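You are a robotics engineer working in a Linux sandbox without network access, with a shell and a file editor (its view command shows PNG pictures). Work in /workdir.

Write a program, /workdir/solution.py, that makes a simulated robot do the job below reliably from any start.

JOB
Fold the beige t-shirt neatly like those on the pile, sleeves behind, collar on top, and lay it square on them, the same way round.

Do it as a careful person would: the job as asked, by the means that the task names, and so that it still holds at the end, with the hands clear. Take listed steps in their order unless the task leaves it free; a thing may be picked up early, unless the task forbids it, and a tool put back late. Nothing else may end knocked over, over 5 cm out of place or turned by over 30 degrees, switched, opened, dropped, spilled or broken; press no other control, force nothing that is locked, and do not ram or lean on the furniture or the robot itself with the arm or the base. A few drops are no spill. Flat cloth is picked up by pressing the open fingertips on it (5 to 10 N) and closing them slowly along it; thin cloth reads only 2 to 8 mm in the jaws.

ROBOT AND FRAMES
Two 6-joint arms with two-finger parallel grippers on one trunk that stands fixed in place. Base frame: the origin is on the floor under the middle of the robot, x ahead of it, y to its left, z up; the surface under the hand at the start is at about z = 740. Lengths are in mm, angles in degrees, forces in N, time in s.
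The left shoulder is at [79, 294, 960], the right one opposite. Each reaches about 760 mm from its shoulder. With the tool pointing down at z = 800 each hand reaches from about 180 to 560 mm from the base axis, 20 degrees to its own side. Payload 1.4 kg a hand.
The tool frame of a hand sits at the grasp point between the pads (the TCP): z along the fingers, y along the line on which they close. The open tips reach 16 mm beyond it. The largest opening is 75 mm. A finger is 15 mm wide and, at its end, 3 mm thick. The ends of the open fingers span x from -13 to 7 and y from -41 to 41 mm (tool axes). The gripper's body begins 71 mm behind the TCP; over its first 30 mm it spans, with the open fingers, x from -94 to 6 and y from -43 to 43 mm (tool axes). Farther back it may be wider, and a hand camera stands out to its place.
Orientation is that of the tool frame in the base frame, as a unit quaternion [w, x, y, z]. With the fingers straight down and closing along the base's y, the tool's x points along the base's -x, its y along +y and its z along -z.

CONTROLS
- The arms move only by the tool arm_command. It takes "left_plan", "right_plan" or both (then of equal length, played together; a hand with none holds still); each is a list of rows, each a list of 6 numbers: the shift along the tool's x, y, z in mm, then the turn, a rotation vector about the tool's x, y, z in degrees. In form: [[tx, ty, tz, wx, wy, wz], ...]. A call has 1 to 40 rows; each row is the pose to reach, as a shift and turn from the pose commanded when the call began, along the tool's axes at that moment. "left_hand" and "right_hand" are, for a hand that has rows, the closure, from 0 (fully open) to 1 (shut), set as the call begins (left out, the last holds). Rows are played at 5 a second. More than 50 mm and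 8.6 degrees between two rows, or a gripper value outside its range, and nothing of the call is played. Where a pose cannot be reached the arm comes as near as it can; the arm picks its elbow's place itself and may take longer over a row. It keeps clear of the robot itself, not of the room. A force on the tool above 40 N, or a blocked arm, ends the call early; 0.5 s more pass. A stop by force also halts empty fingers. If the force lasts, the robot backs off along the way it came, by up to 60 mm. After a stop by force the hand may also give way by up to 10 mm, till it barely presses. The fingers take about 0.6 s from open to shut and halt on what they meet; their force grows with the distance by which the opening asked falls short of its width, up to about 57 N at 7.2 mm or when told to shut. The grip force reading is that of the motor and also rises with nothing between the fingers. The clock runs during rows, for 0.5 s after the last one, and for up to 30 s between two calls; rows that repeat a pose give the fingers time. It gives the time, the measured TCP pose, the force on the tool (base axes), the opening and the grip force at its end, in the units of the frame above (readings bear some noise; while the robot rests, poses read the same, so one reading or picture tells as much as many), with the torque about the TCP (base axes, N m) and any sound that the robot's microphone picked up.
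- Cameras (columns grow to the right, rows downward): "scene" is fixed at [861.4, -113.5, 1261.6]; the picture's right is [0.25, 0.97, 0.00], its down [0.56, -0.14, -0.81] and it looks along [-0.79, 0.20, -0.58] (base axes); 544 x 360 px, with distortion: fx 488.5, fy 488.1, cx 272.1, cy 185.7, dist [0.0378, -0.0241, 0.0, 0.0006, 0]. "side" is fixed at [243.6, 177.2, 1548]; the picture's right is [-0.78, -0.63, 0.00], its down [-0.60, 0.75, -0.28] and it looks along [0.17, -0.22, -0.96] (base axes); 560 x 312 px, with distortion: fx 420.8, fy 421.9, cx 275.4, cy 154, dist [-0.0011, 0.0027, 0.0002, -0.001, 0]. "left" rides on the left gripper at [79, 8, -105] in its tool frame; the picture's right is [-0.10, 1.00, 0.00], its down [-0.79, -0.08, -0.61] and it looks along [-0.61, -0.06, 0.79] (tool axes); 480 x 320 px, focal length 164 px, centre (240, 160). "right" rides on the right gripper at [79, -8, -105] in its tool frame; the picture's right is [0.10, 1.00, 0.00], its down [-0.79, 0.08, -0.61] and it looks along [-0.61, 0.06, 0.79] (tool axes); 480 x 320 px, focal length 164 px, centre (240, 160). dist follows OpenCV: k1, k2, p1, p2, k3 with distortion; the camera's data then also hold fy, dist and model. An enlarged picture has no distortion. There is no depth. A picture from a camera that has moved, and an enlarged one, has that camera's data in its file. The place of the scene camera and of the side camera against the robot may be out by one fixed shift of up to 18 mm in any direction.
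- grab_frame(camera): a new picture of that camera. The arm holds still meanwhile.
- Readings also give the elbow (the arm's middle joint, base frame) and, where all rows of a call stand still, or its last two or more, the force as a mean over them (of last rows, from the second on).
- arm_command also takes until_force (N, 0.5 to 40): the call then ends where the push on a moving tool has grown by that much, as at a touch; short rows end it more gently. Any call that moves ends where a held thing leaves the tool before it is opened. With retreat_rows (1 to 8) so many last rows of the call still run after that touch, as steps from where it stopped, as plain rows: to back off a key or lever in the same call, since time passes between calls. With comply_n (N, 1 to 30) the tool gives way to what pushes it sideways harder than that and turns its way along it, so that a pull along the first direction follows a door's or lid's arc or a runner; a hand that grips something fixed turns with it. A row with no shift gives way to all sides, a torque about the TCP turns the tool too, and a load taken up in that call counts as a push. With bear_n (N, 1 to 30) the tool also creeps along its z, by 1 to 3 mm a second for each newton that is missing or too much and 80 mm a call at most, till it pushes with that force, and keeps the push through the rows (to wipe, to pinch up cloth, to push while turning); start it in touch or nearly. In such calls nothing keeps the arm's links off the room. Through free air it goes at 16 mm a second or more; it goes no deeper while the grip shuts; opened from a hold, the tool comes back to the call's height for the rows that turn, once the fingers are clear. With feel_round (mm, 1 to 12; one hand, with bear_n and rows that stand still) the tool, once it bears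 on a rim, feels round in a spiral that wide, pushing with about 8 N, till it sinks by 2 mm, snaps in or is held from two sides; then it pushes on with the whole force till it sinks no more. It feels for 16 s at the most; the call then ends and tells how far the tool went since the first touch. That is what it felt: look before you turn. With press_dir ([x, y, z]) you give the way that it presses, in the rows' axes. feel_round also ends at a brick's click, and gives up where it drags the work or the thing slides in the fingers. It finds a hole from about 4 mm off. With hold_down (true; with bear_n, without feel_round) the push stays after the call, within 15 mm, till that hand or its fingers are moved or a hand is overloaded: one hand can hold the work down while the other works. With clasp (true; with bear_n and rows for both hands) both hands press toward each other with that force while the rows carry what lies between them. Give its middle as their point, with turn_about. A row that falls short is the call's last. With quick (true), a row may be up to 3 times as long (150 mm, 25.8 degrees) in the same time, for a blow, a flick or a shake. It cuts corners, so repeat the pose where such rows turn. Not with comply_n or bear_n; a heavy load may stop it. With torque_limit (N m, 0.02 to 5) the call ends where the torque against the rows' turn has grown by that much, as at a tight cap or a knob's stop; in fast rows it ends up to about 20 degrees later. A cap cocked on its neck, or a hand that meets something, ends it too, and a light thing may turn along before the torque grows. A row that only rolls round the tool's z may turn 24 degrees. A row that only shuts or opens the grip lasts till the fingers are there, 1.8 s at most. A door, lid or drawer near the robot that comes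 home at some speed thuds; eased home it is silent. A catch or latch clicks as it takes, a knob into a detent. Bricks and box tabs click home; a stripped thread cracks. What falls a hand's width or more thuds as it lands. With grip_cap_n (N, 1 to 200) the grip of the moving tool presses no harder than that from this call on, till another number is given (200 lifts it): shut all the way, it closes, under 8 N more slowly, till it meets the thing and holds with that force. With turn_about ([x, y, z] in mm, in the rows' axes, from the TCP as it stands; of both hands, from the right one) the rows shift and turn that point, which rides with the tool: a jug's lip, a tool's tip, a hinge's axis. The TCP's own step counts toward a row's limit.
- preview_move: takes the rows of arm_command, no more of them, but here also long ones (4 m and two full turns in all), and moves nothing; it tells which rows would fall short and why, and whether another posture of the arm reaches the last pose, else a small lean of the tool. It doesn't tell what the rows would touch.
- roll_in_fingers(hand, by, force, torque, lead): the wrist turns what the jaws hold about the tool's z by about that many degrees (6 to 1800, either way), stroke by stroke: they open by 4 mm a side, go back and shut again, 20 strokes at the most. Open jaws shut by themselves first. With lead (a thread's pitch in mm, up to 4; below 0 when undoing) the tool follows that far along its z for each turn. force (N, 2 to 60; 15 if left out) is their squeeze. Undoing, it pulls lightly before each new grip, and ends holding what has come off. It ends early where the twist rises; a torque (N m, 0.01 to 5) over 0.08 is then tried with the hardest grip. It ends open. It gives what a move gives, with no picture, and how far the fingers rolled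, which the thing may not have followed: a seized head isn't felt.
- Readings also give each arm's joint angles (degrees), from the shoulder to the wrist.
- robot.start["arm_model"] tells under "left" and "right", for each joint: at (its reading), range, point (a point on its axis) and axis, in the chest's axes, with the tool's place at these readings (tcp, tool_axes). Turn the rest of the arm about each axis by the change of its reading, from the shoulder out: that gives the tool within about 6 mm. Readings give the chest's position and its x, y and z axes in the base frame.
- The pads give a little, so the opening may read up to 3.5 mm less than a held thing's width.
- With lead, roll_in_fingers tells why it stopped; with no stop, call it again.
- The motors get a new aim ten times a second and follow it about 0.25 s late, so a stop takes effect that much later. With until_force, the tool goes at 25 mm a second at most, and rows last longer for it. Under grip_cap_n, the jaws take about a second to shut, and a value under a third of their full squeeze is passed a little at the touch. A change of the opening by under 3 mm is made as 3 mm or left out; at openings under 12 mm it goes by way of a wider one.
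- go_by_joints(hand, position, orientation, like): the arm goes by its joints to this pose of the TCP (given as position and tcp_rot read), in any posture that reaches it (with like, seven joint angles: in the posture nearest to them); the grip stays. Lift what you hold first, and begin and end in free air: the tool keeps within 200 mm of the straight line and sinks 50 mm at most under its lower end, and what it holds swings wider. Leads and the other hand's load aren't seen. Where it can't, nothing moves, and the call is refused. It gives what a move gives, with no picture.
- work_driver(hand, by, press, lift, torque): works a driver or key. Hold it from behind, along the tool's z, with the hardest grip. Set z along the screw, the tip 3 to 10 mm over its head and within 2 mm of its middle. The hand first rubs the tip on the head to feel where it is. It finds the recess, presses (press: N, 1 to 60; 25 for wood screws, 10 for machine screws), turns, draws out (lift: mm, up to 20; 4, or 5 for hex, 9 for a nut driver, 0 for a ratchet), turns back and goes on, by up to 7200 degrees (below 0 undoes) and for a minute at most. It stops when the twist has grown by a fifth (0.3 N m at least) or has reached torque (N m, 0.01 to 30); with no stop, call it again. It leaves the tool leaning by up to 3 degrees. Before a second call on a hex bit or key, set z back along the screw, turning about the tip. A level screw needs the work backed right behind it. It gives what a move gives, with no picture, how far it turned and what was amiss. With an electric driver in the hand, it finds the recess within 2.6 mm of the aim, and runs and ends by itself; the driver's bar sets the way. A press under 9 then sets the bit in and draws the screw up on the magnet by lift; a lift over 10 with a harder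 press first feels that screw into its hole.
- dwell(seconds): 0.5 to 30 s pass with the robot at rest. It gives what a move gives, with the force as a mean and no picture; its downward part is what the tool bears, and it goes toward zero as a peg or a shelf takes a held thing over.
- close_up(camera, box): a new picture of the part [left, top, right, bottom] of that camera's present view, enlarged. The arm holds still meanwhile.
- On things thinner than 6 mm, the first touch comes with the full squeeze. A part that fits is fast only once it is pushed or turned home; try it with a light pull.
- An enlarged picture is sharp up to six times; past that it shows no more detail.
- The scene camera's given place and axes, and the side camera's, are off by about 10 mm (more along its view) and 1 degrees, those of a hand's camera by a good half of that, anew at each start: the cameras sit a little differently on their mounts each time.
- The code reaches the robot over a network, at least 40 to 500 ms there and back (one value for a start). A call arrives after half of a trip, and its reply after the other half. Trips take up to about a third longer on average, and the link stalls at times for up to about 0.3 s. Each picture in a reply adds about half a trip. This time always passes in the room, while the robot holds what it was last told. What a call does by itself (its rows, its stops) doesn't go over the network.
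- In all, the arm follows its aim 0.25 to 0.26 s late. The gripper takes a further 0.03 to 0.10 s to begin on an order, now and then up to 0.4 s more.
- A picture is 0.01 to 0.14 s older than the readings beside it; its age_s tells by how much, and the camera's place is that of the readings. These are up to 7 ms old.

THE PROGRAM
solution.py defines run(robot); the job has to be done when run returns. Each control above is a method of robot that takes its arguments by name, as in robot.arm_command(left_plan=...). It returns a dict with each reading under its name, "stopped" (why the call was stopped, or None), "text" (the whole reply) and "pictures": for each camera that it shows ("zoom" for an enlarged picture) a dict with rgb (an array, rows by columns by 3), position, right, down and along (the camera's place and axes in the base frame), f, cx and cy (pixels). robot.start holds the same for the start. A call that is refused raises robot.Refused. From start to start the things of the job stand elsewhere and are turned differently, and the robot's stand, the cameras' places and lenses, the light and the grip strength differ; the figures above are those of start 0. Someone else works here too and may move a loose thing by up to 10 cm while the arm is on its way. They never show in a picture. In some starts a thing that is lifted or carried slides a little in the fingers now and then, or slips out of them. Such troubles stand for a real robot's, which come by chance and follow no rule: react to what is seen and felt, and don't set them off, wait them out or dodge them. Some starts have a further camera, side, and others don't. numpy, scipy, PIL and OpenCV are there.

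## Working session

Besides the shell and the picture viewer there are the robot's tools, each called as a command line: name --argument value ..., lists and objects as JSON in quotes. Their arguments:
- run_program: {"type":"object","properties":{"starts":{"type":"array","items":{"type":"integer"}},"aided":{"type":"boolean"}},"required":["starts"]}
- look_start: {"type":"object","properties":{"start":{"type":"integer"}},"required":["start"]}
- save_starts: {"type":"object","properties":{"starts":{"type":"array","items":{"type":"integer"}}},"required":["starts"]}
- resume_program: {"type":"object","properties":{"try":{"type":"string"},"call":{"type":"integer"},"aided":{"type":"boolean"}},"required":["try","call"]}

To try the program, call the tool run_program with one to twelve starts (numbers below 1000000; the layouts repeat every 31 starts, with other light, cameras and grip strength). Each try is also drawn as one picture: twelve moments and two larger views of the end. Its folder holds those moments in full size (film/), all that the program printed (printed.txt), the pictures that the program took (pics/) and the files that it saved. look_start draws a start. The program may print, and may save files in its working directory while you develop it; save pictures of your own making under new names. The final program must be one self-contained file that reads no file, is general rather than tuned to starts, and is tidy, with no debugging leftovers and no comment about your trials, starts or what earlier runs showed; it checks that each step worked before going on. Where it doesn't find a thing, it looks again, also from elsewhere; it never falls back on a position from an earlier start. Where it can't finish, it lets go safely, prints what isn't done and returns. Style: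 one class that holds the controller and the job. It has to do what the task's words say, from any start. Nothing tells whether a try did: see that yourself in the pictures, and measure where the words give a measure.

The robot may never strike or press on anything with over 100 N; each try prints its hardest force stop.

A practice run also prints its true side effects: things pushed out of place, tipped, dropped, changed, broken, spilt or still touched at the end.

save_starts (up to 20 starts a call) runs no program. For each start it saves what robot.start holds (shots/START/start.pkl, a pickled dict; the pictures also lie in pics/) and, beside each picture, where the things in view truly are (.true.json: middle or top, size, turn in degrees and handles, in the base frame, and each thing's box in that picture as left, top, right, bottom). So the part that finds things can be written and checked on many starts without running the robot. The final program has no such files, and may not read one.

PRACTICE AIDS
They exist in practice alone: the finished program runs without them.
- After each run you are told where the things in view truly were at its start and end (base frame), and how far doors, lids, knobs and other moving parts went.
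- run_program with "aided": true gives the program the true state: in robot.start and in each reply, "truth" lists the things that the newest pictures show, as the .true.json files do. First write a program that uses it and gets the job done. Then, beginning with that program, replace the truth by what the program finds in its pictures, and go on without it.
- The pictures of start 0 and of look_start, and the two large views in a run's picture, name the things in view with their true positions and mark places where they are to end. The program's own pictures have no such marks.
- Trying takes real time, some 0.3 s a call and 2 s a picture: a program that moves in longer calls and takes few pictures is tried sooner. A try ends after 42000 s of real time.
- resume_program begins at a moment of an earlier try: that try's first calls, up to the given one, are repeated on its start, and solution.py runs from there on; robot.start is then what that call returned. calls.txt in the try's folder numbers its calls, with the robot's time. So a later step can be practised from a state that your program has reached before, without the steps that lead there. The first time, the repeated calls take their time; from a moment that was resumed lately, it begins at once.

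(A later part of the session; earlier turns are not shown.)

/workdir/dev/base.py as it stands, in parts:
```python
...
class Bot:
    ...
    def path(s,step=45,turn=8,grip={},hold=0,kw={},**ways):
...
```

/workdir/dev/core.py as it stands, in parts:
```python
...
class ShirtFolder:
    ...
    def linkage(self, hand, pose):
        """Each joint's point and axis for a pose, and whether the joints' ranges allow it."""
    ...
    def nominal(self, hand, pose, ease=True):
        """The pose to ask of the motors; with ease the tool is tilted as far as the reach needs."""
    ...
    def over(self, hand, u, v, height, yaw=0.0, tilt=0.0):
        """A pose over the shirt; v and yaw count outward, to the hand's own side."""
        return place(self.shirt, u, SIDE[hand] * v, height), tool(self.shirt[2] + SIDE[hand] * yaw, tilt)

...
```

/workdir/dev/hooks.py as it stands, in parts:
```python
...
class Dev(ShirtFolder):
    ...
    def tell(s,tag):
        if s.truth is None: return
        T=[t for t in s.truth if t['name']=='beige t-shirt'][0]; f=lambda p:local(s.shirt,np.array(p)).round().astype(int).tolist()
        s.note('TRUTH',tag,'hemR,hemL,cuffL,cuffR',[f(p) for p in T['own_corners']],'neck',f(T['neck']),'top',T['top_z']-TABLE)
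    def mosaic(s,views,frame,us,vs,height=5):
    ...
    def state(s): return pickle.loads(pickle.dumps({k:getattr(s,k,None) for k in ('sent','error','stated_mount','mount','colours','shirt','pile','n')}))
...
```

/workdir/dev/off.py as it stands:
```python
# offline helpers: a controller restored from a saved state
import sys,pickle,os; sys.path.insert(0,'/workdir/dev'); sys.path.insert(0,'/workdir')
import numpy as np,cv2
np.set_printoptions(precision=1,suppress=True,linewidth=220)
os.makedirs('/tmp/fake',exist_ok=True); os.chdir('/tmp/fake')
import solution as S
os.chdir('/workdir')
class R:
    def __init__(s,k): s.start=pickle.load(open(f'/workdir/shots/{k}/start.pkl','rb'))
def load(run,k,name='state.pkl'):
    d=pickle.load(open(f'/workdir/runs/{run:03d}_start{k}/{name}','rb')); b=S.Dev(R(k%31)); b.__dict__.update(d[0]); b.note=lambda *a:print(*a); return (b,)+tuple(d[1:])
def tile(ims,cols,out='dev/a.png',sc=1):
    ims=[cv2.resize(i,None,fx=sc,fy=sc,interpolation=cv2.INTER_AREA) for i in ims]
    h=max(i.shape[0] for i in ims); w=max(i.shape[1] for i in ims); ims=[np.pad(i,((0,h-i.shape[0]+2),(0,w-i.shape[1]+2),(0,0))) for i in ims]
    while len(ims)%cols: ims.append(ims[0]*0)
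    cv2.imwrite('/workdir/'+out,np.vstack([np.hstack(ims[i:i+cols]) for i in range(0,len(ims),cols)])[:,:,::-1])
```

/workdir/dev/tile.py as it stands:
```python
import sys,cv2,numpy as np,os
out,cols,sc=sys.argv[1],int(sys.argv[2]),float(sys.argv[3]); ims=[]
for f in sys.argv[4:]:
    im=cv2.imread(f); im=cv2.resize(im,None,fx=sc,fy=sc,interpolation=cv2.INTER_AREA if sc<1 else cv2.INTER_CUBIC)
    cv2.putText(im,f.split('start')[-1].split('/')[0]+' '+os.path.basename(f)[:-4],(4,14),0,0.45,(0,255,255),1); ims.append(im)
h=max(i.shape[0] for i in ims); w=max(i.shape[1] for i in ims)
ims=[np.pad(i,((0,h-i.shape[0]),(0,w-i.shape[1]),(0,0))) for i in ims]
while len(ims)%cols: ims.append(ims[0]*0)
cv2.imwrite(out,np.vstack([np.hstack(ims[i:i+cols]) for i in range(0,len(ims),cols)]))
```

run_program --starts '[0,9,25,27,3,22,1,5,15,6,16,23]' --aided true

```text
start 0: the program ran to its end; ended at 104 s after 60 calls; force stops 0; side effects: none; picture: runs/014_start0/film.png
truly, at the start (base frame, mm): beige t-shirt middle [494.0, 53.0, 742.0], its own corners (two of the hem, then the upper outer ends) [[315.0, -168.0, 742.0], [227.0, 153.0, 742.0], [538.0, 327.0, 743.0], [671.0, -160.0, 743.0]], the middle of its top edge [690.0, 107.0, 742.0], 100% lying open; side handle middle [444.0, 470.0, 762.0], turned -75.0 degrees; water pan middle [230.0, 458.0, 772.0], turned -75.0 degrees; lid knob middle [343.0, 499.0, 757.0], turned -75.0 degrees; handle rest middle [438.0, 494.0, 750.0], turned -75.0 degrees; side handle middle [431.0, 518.0, 762.0], turned -75.0 degrees; folded beige t-shirt middle [522.0, -326.0, 771.0], turned -80.0 degrees; folded beige t-shirt middle [523.0, -318.0, 750.0], turned -83.0 degrees
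truly, at the end (base frame, mm): beige t-shirt middle [484.0, 44.0, 748.0], its own corners (two of the hem, then the upper outer ends) [[278.0, -18.0, 757.0], [266.0, 32.0, 751.0], [597.0, 34.0, 774.0], [586.0, 97.0, 759.0]], the middle of its top edge [671.0, 103.0, 742.0], 53% lying open; water pan middle [230.0, 458.0, 772.0], turned -75.0 degrees; lid knob middle [343.0, 499.0, 757.0], turned -75.0 degrees; fire door middle [148.0, 594.0, 784.0], turned -75.0 degrees; handle rest middle [438.0, 494.0, 750.0], turned -75.0 degrees; folded beige t-shirt middle [522.0, -326.0, 771.0], turned -80.0 degrees; folded beige t-shirt middle [523.0, -318.0, 750.0], turned -83.0 degrees; parts stand middle [123.0, 678.0, 763.0], turned -75.0 degrees

start 9: the program ran to its end; ended at 118 s after 60 calls; force stops 0; side effects: none; picture: runs/014_start9/film.png
truly, at the start (base frame, mm): beige t-shirt middle [459.0, 18.0, 742.0], its own corners (two of the hem, then the upper outer ends) [[279.0, -204.0, 742.0], [191.0, 118.0, 742.0], [503.0, 292.0, 743.0], [636.0, -195.0, 743.0]], the middle of its top edge [654.0, 72.0, 742.0], 100% lying open; side handle middle [409.0, 435.0, 762.0], turned -75.0 degrees; lid knob middle [307.0, 464.0, 757.0], turned -75.0 degrees; water pan middle [194.0, 423.0, 772.0], turned -75.0 degrees; handle rest middle [402.0, 459.0, 750.0], turned -75.0 degrees; side handle middle [396.0, 483.0, 762.0], turned -75.0 degrees; folded beige t-shirt middle [471.0, -390.0, 771.0], turned -86.0 degrees; folded beige t-shirt middle [473.0, -384.0, 750.0], turned -89.0 degrees; smoker lid middle [314.0, 611.0, 775.0], turned -75.0 degrees
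truly, at the end (base frame, mm): beige t-shirt middle [448.0, 11.0, 747.0], its own corners (two of the hem, then the upper outer ends) [[234.0, -51.0, 751.0], [243.0, -20.0, 751.0], [567.0, -1.0, 769.0], [553.0, 72.0, 756.0]], the middle of its top edge [635.0, 67.0, 742.0], 52% lying open; water pan middle [194.0, 423.0, 772.0], turned -75.0 degrees; folded beige t-shirt middle [471.0, -390.0, 771.0], turned -86.0 degrees; folded beige t-shirt middle [473.0, -384.0, 750.0], turned -89.0 degrees; parts stand middle [88.0, 642.0, 763.0], turned -75.0 degrees; leaflet middle [606.0, 675.0, 873.0], turned -75.0 degrees

start 25: the program ran to its end; ended at 114 s after 60 calls; force stops 0; side effects: none; picture: runs/014_start25/film.png
truly, at the start (base frame, mm): beige t-shirt middle [530.0, 89.0, 742.0], its own corners (two of the hem, then the upper outer ends) [[350.0, -133.0, 742.0], [262.0, 188.0, 742.0], [574.0, 363.0, 743.0], [707.0, -124.0, 743.0]], the middle of its top edge [725.0, 142.0, 742.0], 100% lying open; water pan middle [265.0, 493.0, 772.0], turned -75.0 degrees; lid knob middle [378.0, 535.0, 757.0], turned -75.0 degrees; side handle middle [480.0, 505.0, 762.0], turned -75.0 degrees; handle rest middle [473.0, 530.0, 750.0], turned -75.0 degrees; side handle middle [466.0, 554.0, 762.0], turned -75.0 degrees; folded beige t-shirt middle [551.0, -290.0, 771.0], turned -70.0 degrees; folded beige t-shirt middle [550.0, -280.0, 750.0], turned -73.0 degrees
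truly, at the end (base frame, mm): beige t-shirt middle [517.0, 80.0, 748.0], its own corners (two of the hem, then the upper outer ends) [[309.0, 12.0, 757.0], [302.0, 69.0, 749.0], [634.0, 76.0, 780.0], [609.0, 120.0, 758.0]], the middle of its top edge [702.0, 144.0, 742.0], 53% lying open; water pan middle [265.0, 493.0, 772.0], turned -75.0 degrees; side handle middle [480.0, 505.0, 762.0], turned -75.0 degrees; handle rest middle [473.0, 530.0, 750.0], turned -75.0 degrees; smoker lid middle [385.0, 682.0, 775.0], turned -75.0 degrees; folded beige t-shirt middle [551.0, -290.0, 771.0], turned -70.0 degrees; folded beige t-shirt middle [550.0, -280.0, 750.0], turned -73.0 degrees; parts stand middle [158.0, 713.0, 763.0], turned -75.0 degrees

start 27: the program ran to its end; ended at 110 s after 60 calls; force stops 0; side effects: none; picture: runs/014_start27/film.png
truly, at the start (base frame, mm): beige t-shirt middle [494.0, 53.0, 742.0], its own corners (two of the hem, then the upper outer ends) [[315.0, -168.0, 742.0], [227.0, 153.0, 742.0], [538.0, 327.0, 743.0], [671.0, -160.0, 743.0]], the middle of its top edge [690.0, 107.0, 742.0], 100% lying open; side handle middle [444.0, 470.0, 762.0], turned -75.0 degrees; water pan middle [230.0, 458.0, 772.0], turned -75.0 degrees; lid knob middle [343.0, 499.0, 757.0], turned -75.0 degrees; handle rest middle [438.0, 494.0, 750.0], turned -75.0 degrees; side handle middle [431.0, 518.0, 762.0], turned -75.0 degrees; folded beige t-shirt middle [576.0, -368.0, 771.0], turned -87.0 degrees; folded beige t-shirt middle [578.0, -362.0, 750.0], turned -90.0 degrees
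truly, at the end (base frame, mm): beige t-shirt middle [483.0, 48.0, 750.0], its own corners (two of the hem, then the upper outer ends) [[307.0, 8.0, 764.0], [322.0, 4.0, 775.0], [593.0, 49.0, 774.0], [589.0, 94.0, 761.0]], the middle of its top edge [669.0, 106.0, 742.0], 48% lying open; water pan middle [230.0, 458.0, 772.0], turned -75.0 degrees; fire door middle [148.0, 594.0, 784.0], turned -75.0 degrees; folded beige t-shirt middle [576.0, -368.0, 771.0], turned -87.0 degrees; parts stand middle [123.0, 678.0, 763.0], turned -75.0 degrees; folded beige t-shirt middle [578.0, -362.0, 750.0], turned -90.0 degrees

start 3: the program ran to its end; ended at 115 s after 60 calls; force stops 0; side effects: none; picture: runs/014_start3/film.png
truly, at the start (base frame, mm): beige t-shirt middle [459.0, 89.0, 742.0], its own corners (two of the hem, then the upper outer ends) [[279.0, -133.0, 742.0], [191.0, 188.0, 742.0], [503.0, 363.0, 743.0], [636.0, -124.0, 743.0]], the middle of its top edge [654.0, 142.0, 742.0], 100% lying open; side handle middle [409.0, 505.0, 762.0], turned -75.0 degrees; lid knob middle [307.0, 535.0, 757.0], turned -75.0 degrees; water pan middle [194.0, 493.0, 772.0], turned -75.0 degrees; handle rest middle [402.0, 530.0, 750.0], turned -75.0 degrees; side handle middle [396.0, 554.0, 762.0], turned -75.0 degrees; folded beige t-shirt middle [482.0, -295.0, 771.0], turned -81.0 degrees; folded beige t-shirt middle [482.0, -288.0, 750.0], turned -83.0 degrees
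truly, at the end (base frame, mm): beige t-shirt middle [445.0, 85.0, 749.0], its own corners (two of the hem, then the upper outer ends) [[282.0, 53.0, 757.0], [264.0, 54.0, 771.0], [559.0, 76.0, 774.0], [538.0, 131.0, 759.0]], the middle of its top edge [631.0, 138.0, 742.0], 47% lying open; water pan middle [194.0, 493.0, 772.0], turned -75.0 degrees; folded beige t-shirt middle [482.0, -295.0, 771.0], turned -81.0 degrees; folded beige t-shirt middle [482.0, -288.0, 750.0], turned -83.0 degrees

start 22: the program ran to its end; ended at 113 s after 65 calls; force stops 0; side effects: none; picture: runs/014_start22/film.png
truly, at the start (base frame, mm): beige t-shirt middle [459.0, -53.0, 742.0], its own corners (two of the hem, then the upper outer ends) [[279.0, -274.0, 742.0], [191.0, 47.0, 742.0], [503.0, 221.0, 743.0], [636.0, -266.0, 743.0]], the middle of its top edge [654.0, 1.0, 742.0], 100% lying open; water pan middle [194.0, 352.0, 772.0], turned -75.0 degrees; lid knob middle [307.0, 393.0, 757.0], turned -75.0 degrees; side handle middle [409.0, 364.0, 762.0], turned -75.0 degrees; folded beige t-shirt middle [473.0, -506.0, 771.0], turned -92.0 degrees; folded beige t-shirt middle [475.0, -501.0, 750.0], turned -94.0 degrees; handle rest middle [402.0, 388.0, 750.0], turned -75.0 degrees; side handle middle [396.0, 412.0, 762.0], turned -75.0 degrees
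truly, at the end (base frame, mm): beige t-shirt middle [449.0, -62.0, 749.0], its own corners (two of the hem, then the upper outer ends) [[263.0, -101.0, 753.0], [257.0, -88.0, 766.0], [553.0, -64.0, 772.0], [549.0, -21.0, 760.0]], the middle of its top edge [634.0, -8.0, 742.0], 49% lying open; water pan middle [194.0, 352.0, 772.0], turned -75.0 degrees; side handle middle [409.0, 364.0, 762.0], turned -75.0 degrees; handle rest middle [402.0, 388.0, 750.0], turned -75.0 degrees; folded beige t-shirt middle [473.0, -506.0, 771.0], turned -92.0 degrees; folded beige t-shirt middle [475.0, -501.0, 750.0], turned -94.0 degrees; leaflet middle [606.0, 605.0, 873.0], turned -75.0 degrees

start 1: the program ran to its end; ended at 88 s after 42 calls; force stops 0; side effects: none; picture: runs/014_start1/film.png
truly, at the start (base frame, mm): beige t-shirt middle [494.0, 124.0, 742.0], its own corners (two of the hem, then the upper outer ends) [[315.0, -98.0, 742.0], [227.0, 224.0, 742.0], [538.0, 398.0, 743.0], [671.0, -89.0, 743.0]], the middle of its top edge [690.0, 178.0, 742.0], 100% lying open; folded beige t-shirt middle [508.0, -275.0, 771.0], turned -81.0 degrees; folded beige t-shirt middle [509.0, -267.0, 750.0], turned -84.0 degrees; water pan middle [230.0, 529.0, 772.0], turned -75.0 degrees; side handle middle [444.0, 541.0, 762.0], turned -75.0 degrees; lid knob middle [343.0, 570.0, 757.0], turned -75.0 degrees; handle rest middle [438.0, 565.0, 750.0], turned -75.0 degrees; side handle middle [431.0, 589.0, 762.0], turned -75.0 degrees
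truly, at the end (base frame, mm): beige t-shirt middle [523.0, 158.0, 747.0], its own corners (two of the hem, then the upper outer ends) [[392.0, -67.0, 742.0], [278.0, 164.0, 748.0], [626.0, 150.0, 786.0], [523.0, 177.0, 756.0]], the middle of its top edge [706.0, 264.0, 742.0], 59% lying open; water pan middle [230.0, 529.0, 772.0], turned -75.0 degrees; lid knob middle [343.0, 570.0, 757.0], turned -75.0 degrees; side handle middle [431.0, 589.0, 762.0], turned -75.0 degrees; fire door middle [148.0, 664.0, 784.0], turned -75.0 degrees; handle rest middle [438.0, 565.0, 750.0], turned -75.0 degrees; folded beige t-shirt middle [508.0, -275.0, 771.0], turned -81.0 degrees; folded beige t-shirt middle [509.0, -267.0, 750.0], turned -84.0 degrees; smoker lid middle [349.0, 717.0, 775.0], turned -75.0 degrees; parts stand middle [123.0, 748.0, 763.0], turned -75.0 degrees

start 5: the program ran to its end; ended at 77 s after 42 calls; force stops 0; side effects: none; picture: runs/014_start5/film.png
truly, at the start (base frame, mm): beige t-shirt middle [459.0, -53.0, 742.0], its own corners (two of the hem, then the upper outer ends) [[279.0, -274.0, 742.0], [191.0, 47.0, 742.0], [503.0, 221.0, 743.0], [636.0, -266.0, 743.0]], the middle of its top edge [654.0, 1.0, 742.0], 100% lying open; water pan middle [194.0, 352.0, 772.0], turned -75.0 degrees; side handle middle [409.0, 364.0, 762.0], turned -75.0 degrees; lid knob middle [307.0, 393.0, 757.0], turned -75.0 degrees; handle rest middle [402.0, 388.0, 750.0], turned -75.0 degrees; side handle middle [396.0, 412.0, 762.0], turned -75.0 degrees; folded beige t-shirt middle [478.0, -476.0, 771.0], turned -73.0 degrees; folded beige t-shirt middle [478.0, -466.0, 750.0], turned -76.0 degrees
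truly, at the end (base frame, mm): beige t-shirt middle [458.0, -58.0, 749.0], its own corners (two of the hem, then the upper outer ends) [[254.0, -190.0, 749.0], [223.0, -41.0, 747.0], [559.0, -99.0, 762.0], [574.0, -1.0, 755.0]], the middle of its top edge [652.0, 9.0, 742.0], 51% lying open; water pan middle [194.0, 352.0, 772.0], turned -75.0 degrees; smoker lid middle [314.0, 540.0, 775.0], turned -75.0 degrees; side handle middle [396.0, 412.0, 762.0], turned -75.0 degrees; folded beige t-shirt middle [478.0, -476.0, 771.0], turned -73.0 degrees; folded beige t-shirt middle [478.0, -466.0, 750.0], turned -76.0 degrees; parts stand middle [88.0, 572.0, 763.0], turned -75.0 degrees; leaflet middle [606.0, 605.0, 873.0], turned -75.0 degrees

start 15: the program ran to its end; ended at 76 s after 42 calls; force stops 0; side effects: none; picture: runs/014_start15/film.png
truly, at the start (base frame, mm): beige t-shirt middle [459.0, 18.0, 742.0], its own corners (two of the hem, then the upper outer ends) [[279.0, -204.0, 742.0], [191.0, 118.0, 742.0], [503.0, 292.0, 743.0], [636.0, -195.0, 743.0]], the middle of its top edge [654.0, 72.0, 742.0], 100% lying open; folded beige t-shirt middle [519.0, -383.0, 771.0], turned -62.0 degrees; folded beige t-shirt middle [521.0, -376.0, 750.0], turned -65.0 degrees; water pan middle [194.0, 423.0, 772.0], turned -75.0 degrees; side handle middle [409.0, 435.0, 762.0], turned -75.0 degrees; lid knob middle [307.0, 464.0, 757.0], turned -75.0 degrees; handle rest middle [402.0, 459.0, 750.0], turned -75.0 degrees; side handle middle [396.0, 483.0, 762.0], turned -75.0 degrees
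truly, at the end (base frame, mm): beige t-shirt middle [456.0, 19.0, 749.0], its own corners (two of the hem, then the upper outer ends) [[261.0, -101.0, 747.0], [225.0, 33.0, 748.0], [570.0, -22.0, 769.0], [561.0, 77.0, 767.0]], the middle of its top edge [652.0, 79.0, 742.0], 47% lying open; lid knob middle [307.0, 464.0, 757.0], turned -75.0 degrees; water pan middle [194.0, 423.0, 772.0], turned -75.0 degrees; side handle middle [409.0, 435.0, 762.0], turned -75.0 degrees; handle rest middle [402.0, 459.0, 750.0], turned -75.0 degrees; fire door middle [112.0, 558.0, 784.0], turned -75.0 degrees; smoker lid middle [314.0, 611.0, 775.0], turned -75.0 degrees; folded beige t-shirt middle [519.0, -383.0, 771.0], turned -62.0 degrees; folded beige t-shirt middle [521.0, -376.0, 750.0], turned -65.0 degrees; parts stand middle [88.0, 642.0, 763.0], turned -75.0 degrees

start 6: the program ran to its end; ended at 91 s after 42 calls; force stops 0; side effects: none; picture: runs/014_start6/film.png
truly, at the start (base frame, mm): beige t-shirt middle [459.0, 160.0, 742.0], its own corners (two of the hem, then the upper outer ends) [[279.0, -62.0, 742.0], [191.0, 259.0, 742.0], [503.0, 433.0, 743.0], [636.0, -54.0, 743.0]], the middle of its top edge [654.0, 213.0, 742.0], 100% lying open; folded beige t-shirt middle [487.0, -283.0, 771.0], turned -88.0 degrees; folded beige t-shirt middle [489.0, -277.0, 750.0], turned -90.0 degrees; water pan middle [194.0, 564.0, 772.0], turned -75.0 degrees; side handle middle [409.0, 576.0, 762.0], turned -75.0 degrees; lid knob middle [307.0, 605.0, 757.0], turned -75.0 degrees; handle rest middle [402.0, 600.0, 750.0], turned -75.0 degrees; side handle middle [396.0, 624.0, 762.0], turned -75.0 degrees
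truly, at the end (base frame, mm): beige t-shirt middle [463.0, 161.0, 750.0], its own corners (two of the hem, then the upper outer ends) [[338.0, -39.0, 745.0], [219.0, 202.0, 750.0], [571.0, 124.0, 768.0], [571.0, 187.0, 764.0]], the middle of its top edge [652.0, 213.0, 742.0], 53% lying open; water pan middle [194.0, 564.0, 772.0], turned -75.0 degrees; lid knob middle [307.0, 605.0, 757.0], turned -75.0 degrees; side handle middle [409.0, 576.0, 762.0], turned -75.0 degrees; side handle middle [396.0, 624.0, 762.0], turned -75.0 degrees; handle rest middle [402.0, 600.0, 750.0], turned -75.0 degrees; folded beige t-shirt middle [487.0, -283.0, 771.0], turned -88.0 degrees; folded beige t-shirt middle [489.0, -277.0, 750.0], turned -90.0 degrees; fire door middle [112.0, 700.0, 784.0], turned -75.0 degrees; smoker lid middle [314.0, 752.0, 775.0], turned -75.0 degrees

start 16: the program ran to its end; ended at 75 s after 42 calls; force stops 0; side effects: none; picture: runs/014_start16/film.png
truly, at the start (base frame, mm): beige t-shirt middle [530.0, 89.0, 742.0], its own corners (two of the hem, then the upper outer ends) [[350.0, -133.0, 742.0], [262.0, 188.0, 742.0], [574.0, 363.0, 743.0], [707.0, -124.0, 743.0]], the middle of its top edge [725.0, 142.0, 742.0], 100% lying open; folded beige t-shirt middle [551.0, -345.0, 771.0], turned -85.0 degrees; water pan middle [265.0, 493.0, 772.0], turned -75.0 degrees; folded beige t-shirt middle [552.0, -338.0, 750.0], turned -87.0 degrees; lid knob middle [378.0, 535.0, 757.0], turned -75.0 degrees; side handle middle [480.0, 505.0, 762.0], turned -75.0 degrees
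truly, at the end (base frame, mm): beige t-shirt middle [535.0, 84.0, 748.0], its own corners (two of the hem, then the upper outer ends) [[344.0, -82.0, 754.0], [328.0, 192.0, 743.0], [661.0, 114.0, 770.0], [588.0, 124.0, 760.0]], the middle of its top edge [722.0, 145.0, 742.0], 57% lying open; water pan middle [265.0, 493.0, 772.0], turned -75.0 degrees; lid knob middle [378.0, 535.0, 757.0], turned -75.0 degrees; fire door middle [183.0, 629.0, 784.0], turned -75.0 degrees; side handle middle [480.0, 505.0, 762.0], turned -75.0 degrees; side handle middle [466.0, 554.0, 762.0], turned -75.0 degrees; handle rest middle [473.0, 530.0, 750.0], turned -75.0 degrees; smoker lid middle [385.0, 682.0, 775.0], turned -75.0 degrees; folded beige t-shirt middle [551.0, -345.0, 771.0], turned -85.0 degrees; folded beige t-shirt middle [552.0, -338.0, 750.0], turned -87.0 degrees; parts stand middle [158.0, 713.0, 763.0], turned -75.0 degrees

start 23: the program ran to its end; ended at 90 s after 42 calls; force stops 0; side effects: none; picture: runs/014_start23/film.png
truly, at the start (base frame, mm): beige t-shirt middle [459.0, -53.0, 742.0], its own corners (two of the hem, then the upper outer ends) [[279.0, -274.0, 742.0], [191.0, 47.0, 742.0], [503.0, 221.0, 743.0], [636.0, -266.0, 743.0]], the middle of its top edge [654.0, 1.0, 742.0], 100% lying open; water pan middle [194.0, 352.0, 772.0], turned -75.0 degrees; side handle middle [409.0, 364.0, 762.0], turned -75.0 degrees; lid knob middle [307.0, 393.0, 757.0], turned -75.0 degrees; folded beige t-shirt middle [551.0, -476.0, 771.0], turned -100.0 degrees; folded beige t-shirt middle [554.0, -472.0, 750.0], turned -102.0 degrees; handle rest middle [402.0, 388.0, 750.0], turned -75.0 degrees; side handle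 middle [396.0, 412.0, 762.0], turned -75.0 degrees
truly, at the end (base frame, mm): beige t-shirt middle [463.0, -52.0, 749.0], its own corners (two of the hem, then the upper outer ends) [[324.0, -244.0, 742.0], [255.0, 51.0, 743.0], [582.0, -80.0, 782.0], [586.0, -4.0, 758.0]], the middle of its top edge [653.0, 3.0, 742.0], 53% lying open; lid knob middle [307.0, 393.0, 757.0], turned -75.0 degrees; water pan middle [194.0, 352.0, 772.0], turned -75.0 degrees; smoker lid middle [314.0, 540.0, 775.0], turned -75.0 degrees; side handle middle [396.0, 412.0, 762.0], turned -75.0 degrees; fire door middle [112.0, 488.0, 784.0], turned -75.0 degrees; side handle middle [409.0, 364.0, 762.0], turned -75.0 degrees; handle rest middle [402.0, 388.0, 750.0], turned -75.0 degrees; parts stand middle [88.0, 572.0, 763.0], turned -75.0 degrees; folded beige t-shirt middle [551.0, -476.0, 771.0], turned -100.0 degrees; folded beige t-shirt middle [554.0, -472.0, 750.0], turned -102.0 degrees; leaflet middle [606.0, 605.0, 873.0], turned -75.0 degrees
```

```bash
cd /workdir; K="0 9 25 27 3 22 1 5 15 6 16 23"; f=""; for k in $K; do f="$f $(ls runs/014_start$k/d*top_*.png | tail -1)"; echo == $k; grep -E "corner \[|inset|\.\. |Error|survey left|TRUTH left" runs/014_start$k/log.txt | sed 's/^\[[^]]*\] //; s/hemR,hemL,cuffL,cuffR//' | cut -c1-130 | tr '\n' ';'; echo; done;  python3 dev/tile.py dev/a.png 6 0.85 $f
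```

```text
== 0
corner [1.1 1.3] 2;inset 16;corner [-38.2  19. ] 2;corner [-6.7 -1.3] 2;inset 16;corner [-44.  -8.] 1;survey left [ 256.7  -15.3   13.4   83.8   83.8   84.9  106.8 -100. ] 489;TRUTH left  [[20, -8], [20, 44], [342, -31], [346, 33]] neck [430, 19] top 35.0;
== 9
corner [-0.9  1.4] 3;inset 16;corner [-42.9  16.7] 1;corner [-3.5  0.2] 2;inset 16;corner [-41.8  -2.7] 1;survey left [ 199.8  -53.    12.9   76.8   78.9   83.1  109.6 -100. ] 391;TRUTH left  [[34, -6], [49, 23], [370, -31], [372, 43]] neck [451, 20] top 34.0;
== 25
corner [-1.7  1.2] 3;inset 16;corner [-33.6  19.1] 3;corner [-2.2 -3.5] 7;inset 16;corner [-49.3 -10.3] 1;survey left [ 279.8   15.1   13.5   85.4   85.    79.6  109.  -100. ] 424;TRUTH left  [[28, -10], [34, 47], [359, -23], [345, 25]] neck [441, 27] top 40.0;
== 27
corner [2.7 0.7] 1;inset 16;corner [-28.4  11.8] 1;corner [-4.4 -3.6] 1;inset 16;corner [-19.9  12. ] 1;survey left [ 231.2  -22.    15.4   68.3   81.    81.5   98.  -100. ] 392;TRUTH left  [[81, 9], [94, 1], [368, -28], [376, 17]] neck [456, 7] top 43.0;
== 3
corner [1.3 1.1] 4;inset 16;corner [-25.    5.1] 3;corner [ 1.2 -6.4] 2;inset 16;corner [-19.3   1. ] 1;survey left [ 210.3    5.6   16.7   54.6   81.2   93.5   94.9 -100. ] 379;TRUTH left  [[82, 25], [65, 31], [354, -32], [350, 26]] neck [441, 6] top 40.0;
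== 22
corner [3.1 2.1] 3;inset 16;corner [-28.7  11. ] 1;corner [ 1.1 -6.3] 8;inset 56;corner [-28.2  -7.3] 1;survey left [ 196.5 -138.    15.6   74.6   82.4   83.4   96.9 -100. ] 339;TRUTH left  [[74, 18], [72, 32], [363, -25], [371, 18]] neck [456, 7] top 35.0;
== 1
corner [-3.2  4.8] 1;   .. None ['right hand out of reach, approached as far as the arm can: row 1 (row 1: the arm is stretched; short by 0.0 mm and 7.;corner [ 7.6 18.4] 1;survey left [ 330.7   61.5   20.5  124.2   86.7  138.1   80.2 -100. ] 228;TRUTH left  [[12, -142], [-13, 114], [308, -21], [221, 41]] neck [423, 58] top 46.0;
== 5
corner [-4.2  6.9] 1;corner [-12.7   8.2] 1;survey left [ 238.1 -121.9   15.   111.3   55.4   93.4   76.8 -100. ] 383;TRUTH left  [[-2, -70], [6, 82], [316, -61], [356, 30]] neck [434, 19] top 34.0;
== 15
corner [-3.4  7. ] 2;corner [-11.9  11.3] 1;survey left [ 233.5  -51.5   15.    83.3   51.3   91.2   85.6 -100. ] 418;TRUTH left  [[14, -55], [14, 84], [333, -58], [350, 40]] neck [438, 18] top 37.0;
== 6
corner [-3.7  5.8] 1;corner [ 7.3 -1.5] 1;survey left [ 224.9   95.5   15.8  101.4   63.9  119.5   70.1 -100. ] 267;TRUTH left  [[72, -160], [23, 104], [341, -67], [358, -7]] neck [443, -4] top 37.0;
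== 16
corner [-8.8  6.7] 1;corner [-7.3 -7.4] 1;survey left [ 318.3   24.9   16.   131.5   66.7   96.    82.8 -100. ] 391;TRUTH left  [[-5, -110], [55, 158], [354, -9], [287, 21]] neck [421, 4] top 33.0;
== 23
corner [-1.5  5.6] 1;corner [-6.4 -3.7] 1;survey left [ 244.3 -109.3   14.8   96.4   63.7   91.7   72.6 -100. ] 342;TRUTH left  [[42, -151], [51, 152], [334, -58], [357, 14]] neck [424, 4] top 42.0;
```

View /workdir/dev/a.png

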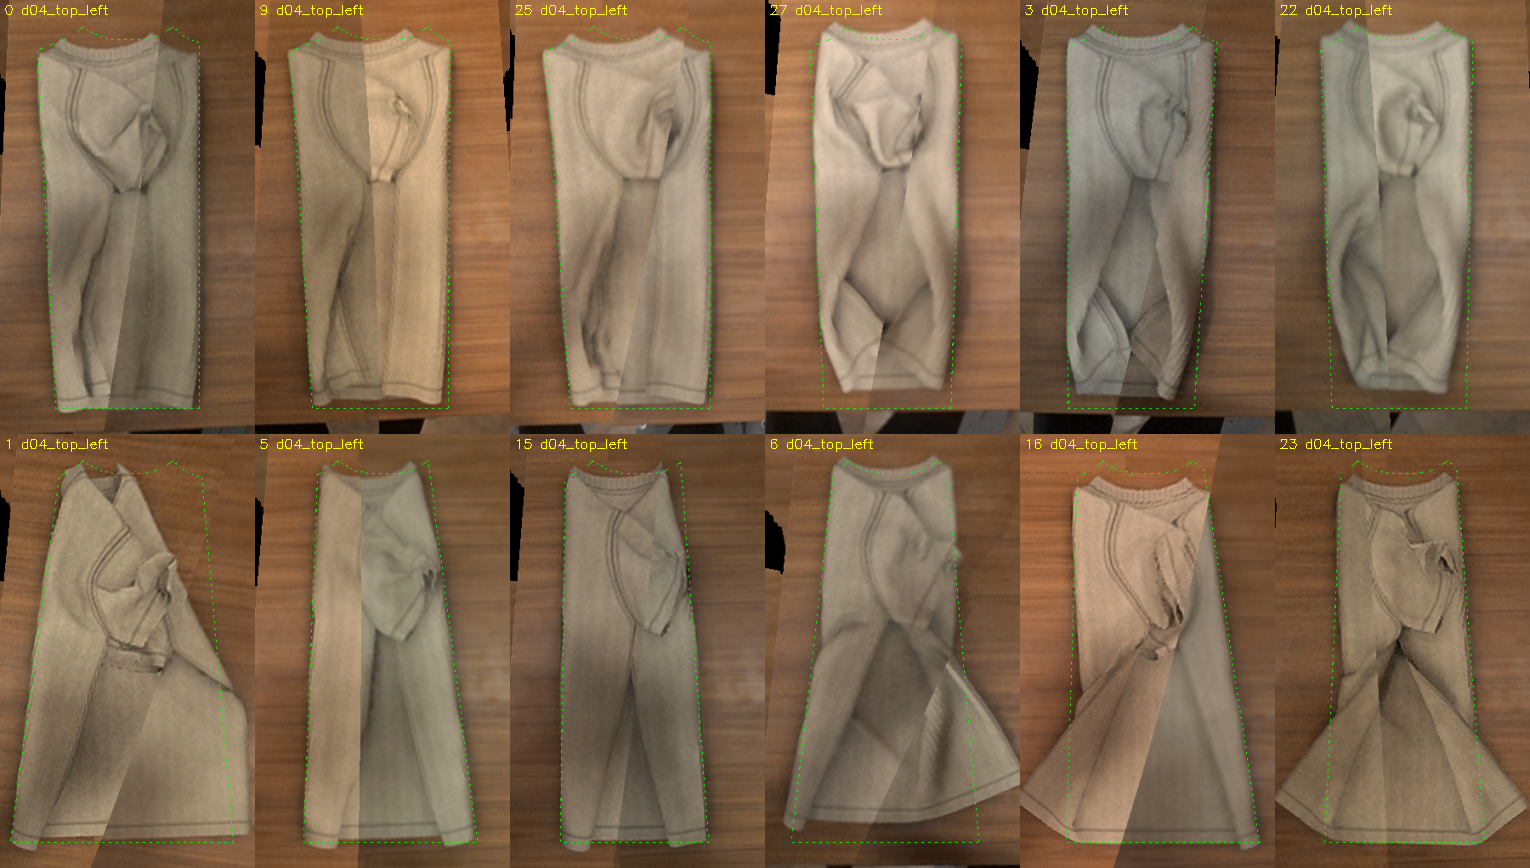

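```bash
cd /workdir; sed 's/array//g' runs/014_start1/log.txt | cut -c1-220 | head -9; grep -h swung runs/014_start{0,25,5,16}/log.txt | cut -c1-60 | tr '\n' ';'; python3 - <<'E'
import sys; sys.path.insert(0,'dev')
from off import *
for k in (1,6,16,25):
    M,V=pickle.load(open(f'runs/014_start{k}/state.pkl','rb')); b=S.Dev(R(k)); b.__dict__.update(M['start'])
    for u,v,z in((338,-26,15),(338,-26,50),(320,30,100)):
        p=b.nominal('right',b.over('right',u,v,z,25)); P,D,ok=b.linkage('right',p)
        print(k,p[0],p[1][:,2].round(2).tolist(),ok,np.linalg.norm(P[3]-P[1]).round())
E
```

```text
[11 t=20] pile [ 159.3 -304.1    5.5   93.5   93.1   93.5   92.9  228.6] 467
[12 t=24] MARK start
[14 t=28] corner [-3.2  4.8] 1
[16 t=32] pressed cuff {'right': (([-2.2, -0.1,  5.5]), [-9.2, -5.4, 9.0])}
[17 t=34] shut {'right': (([-0.9,  5.3,  5.7]), 2.1, [0.9, 0.1, 8.3])}
[18 t=38] swung [321.4  33.7] 10 1.8
[19 t=39]    .. None ['right hand out of reach, approached as far as the arm can: row 1 (row 1: the arm is stretched; short by 0.0 mm and 7.0 degrees)']
[27 t=56] survey right [ 299.    67.7   16.9  121.4   86.9  400.   400.  -100. ] 61
[27 t=56] TRUTH right hemR,hemL,cuffL,cuffR [[48, -155], [7, 172], [342, 294], [235, 41]] neck [444, 50] top 25.0
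[18 t=29] swung [ 21.3 -49.2] 19 2.9;[26 t=44] swung [337.8  18.5] 21 1.8;[41 t=75] swung [21.4 48.6] 17 2.5;[49 t=88] swung [336.7 -22.3] 17 2.2;[18 t=36] swung [ 21.1 -48.2] 18 4.6;[26 t=51] swung [336.9  20. ] 19 1.5;[41 t=82] swung [23.1 48.9] 16 1.9;[49 t=96] swung [338.9 -23.6] 25 2.1;[18 t=32] swung [333.6  19.7] 18 2.0;[33 t=60] swung [336.6 -28. ] 23 2.4;[18 t=32] swung [323.8  23.5] 9 2.0;[33 t=59] swung [338.2 -15.1] 18 3.0;1 [592.9 201.5 782. ] [0.63, 0.58, -0.51] True 507.0
1 [592.6 200.7 817.7] [0.63, 0.58, -0.51] True 506.0
1 [593.  140.5 864.9] [0.59, 0.49, -0.64] True 502.0
6 [561.7 217.  757.1] [0.61, 0.54, -0.59] True 506.0
6 [561.9 217.  792.3] [0.61, 0.53, -0.59] True 505.0
6 [558.2 156.3 842.2] [0.54, 0.42, -0.73] True 504.0
16 [629.6 141.5 753.4] [0.69, 0.47, -0.55] True 505.0
16 [629.4 141.8 788.9] [0.68, 0.46, -0.57] True 508.0
16 [627.6  83.6 839.6] [0.63, 0.38, -0.68] True 504.0
25 [624.4 150.8 774.9] [0.66, 0.5, -0.57] True 506.0
25 [624.3 151.1 810.7] [0.66, 0.5, -0.57] True 506.0
25 [623.9  93.3 859.5] [0.62, 0.41, -0.67] True 504.0
```

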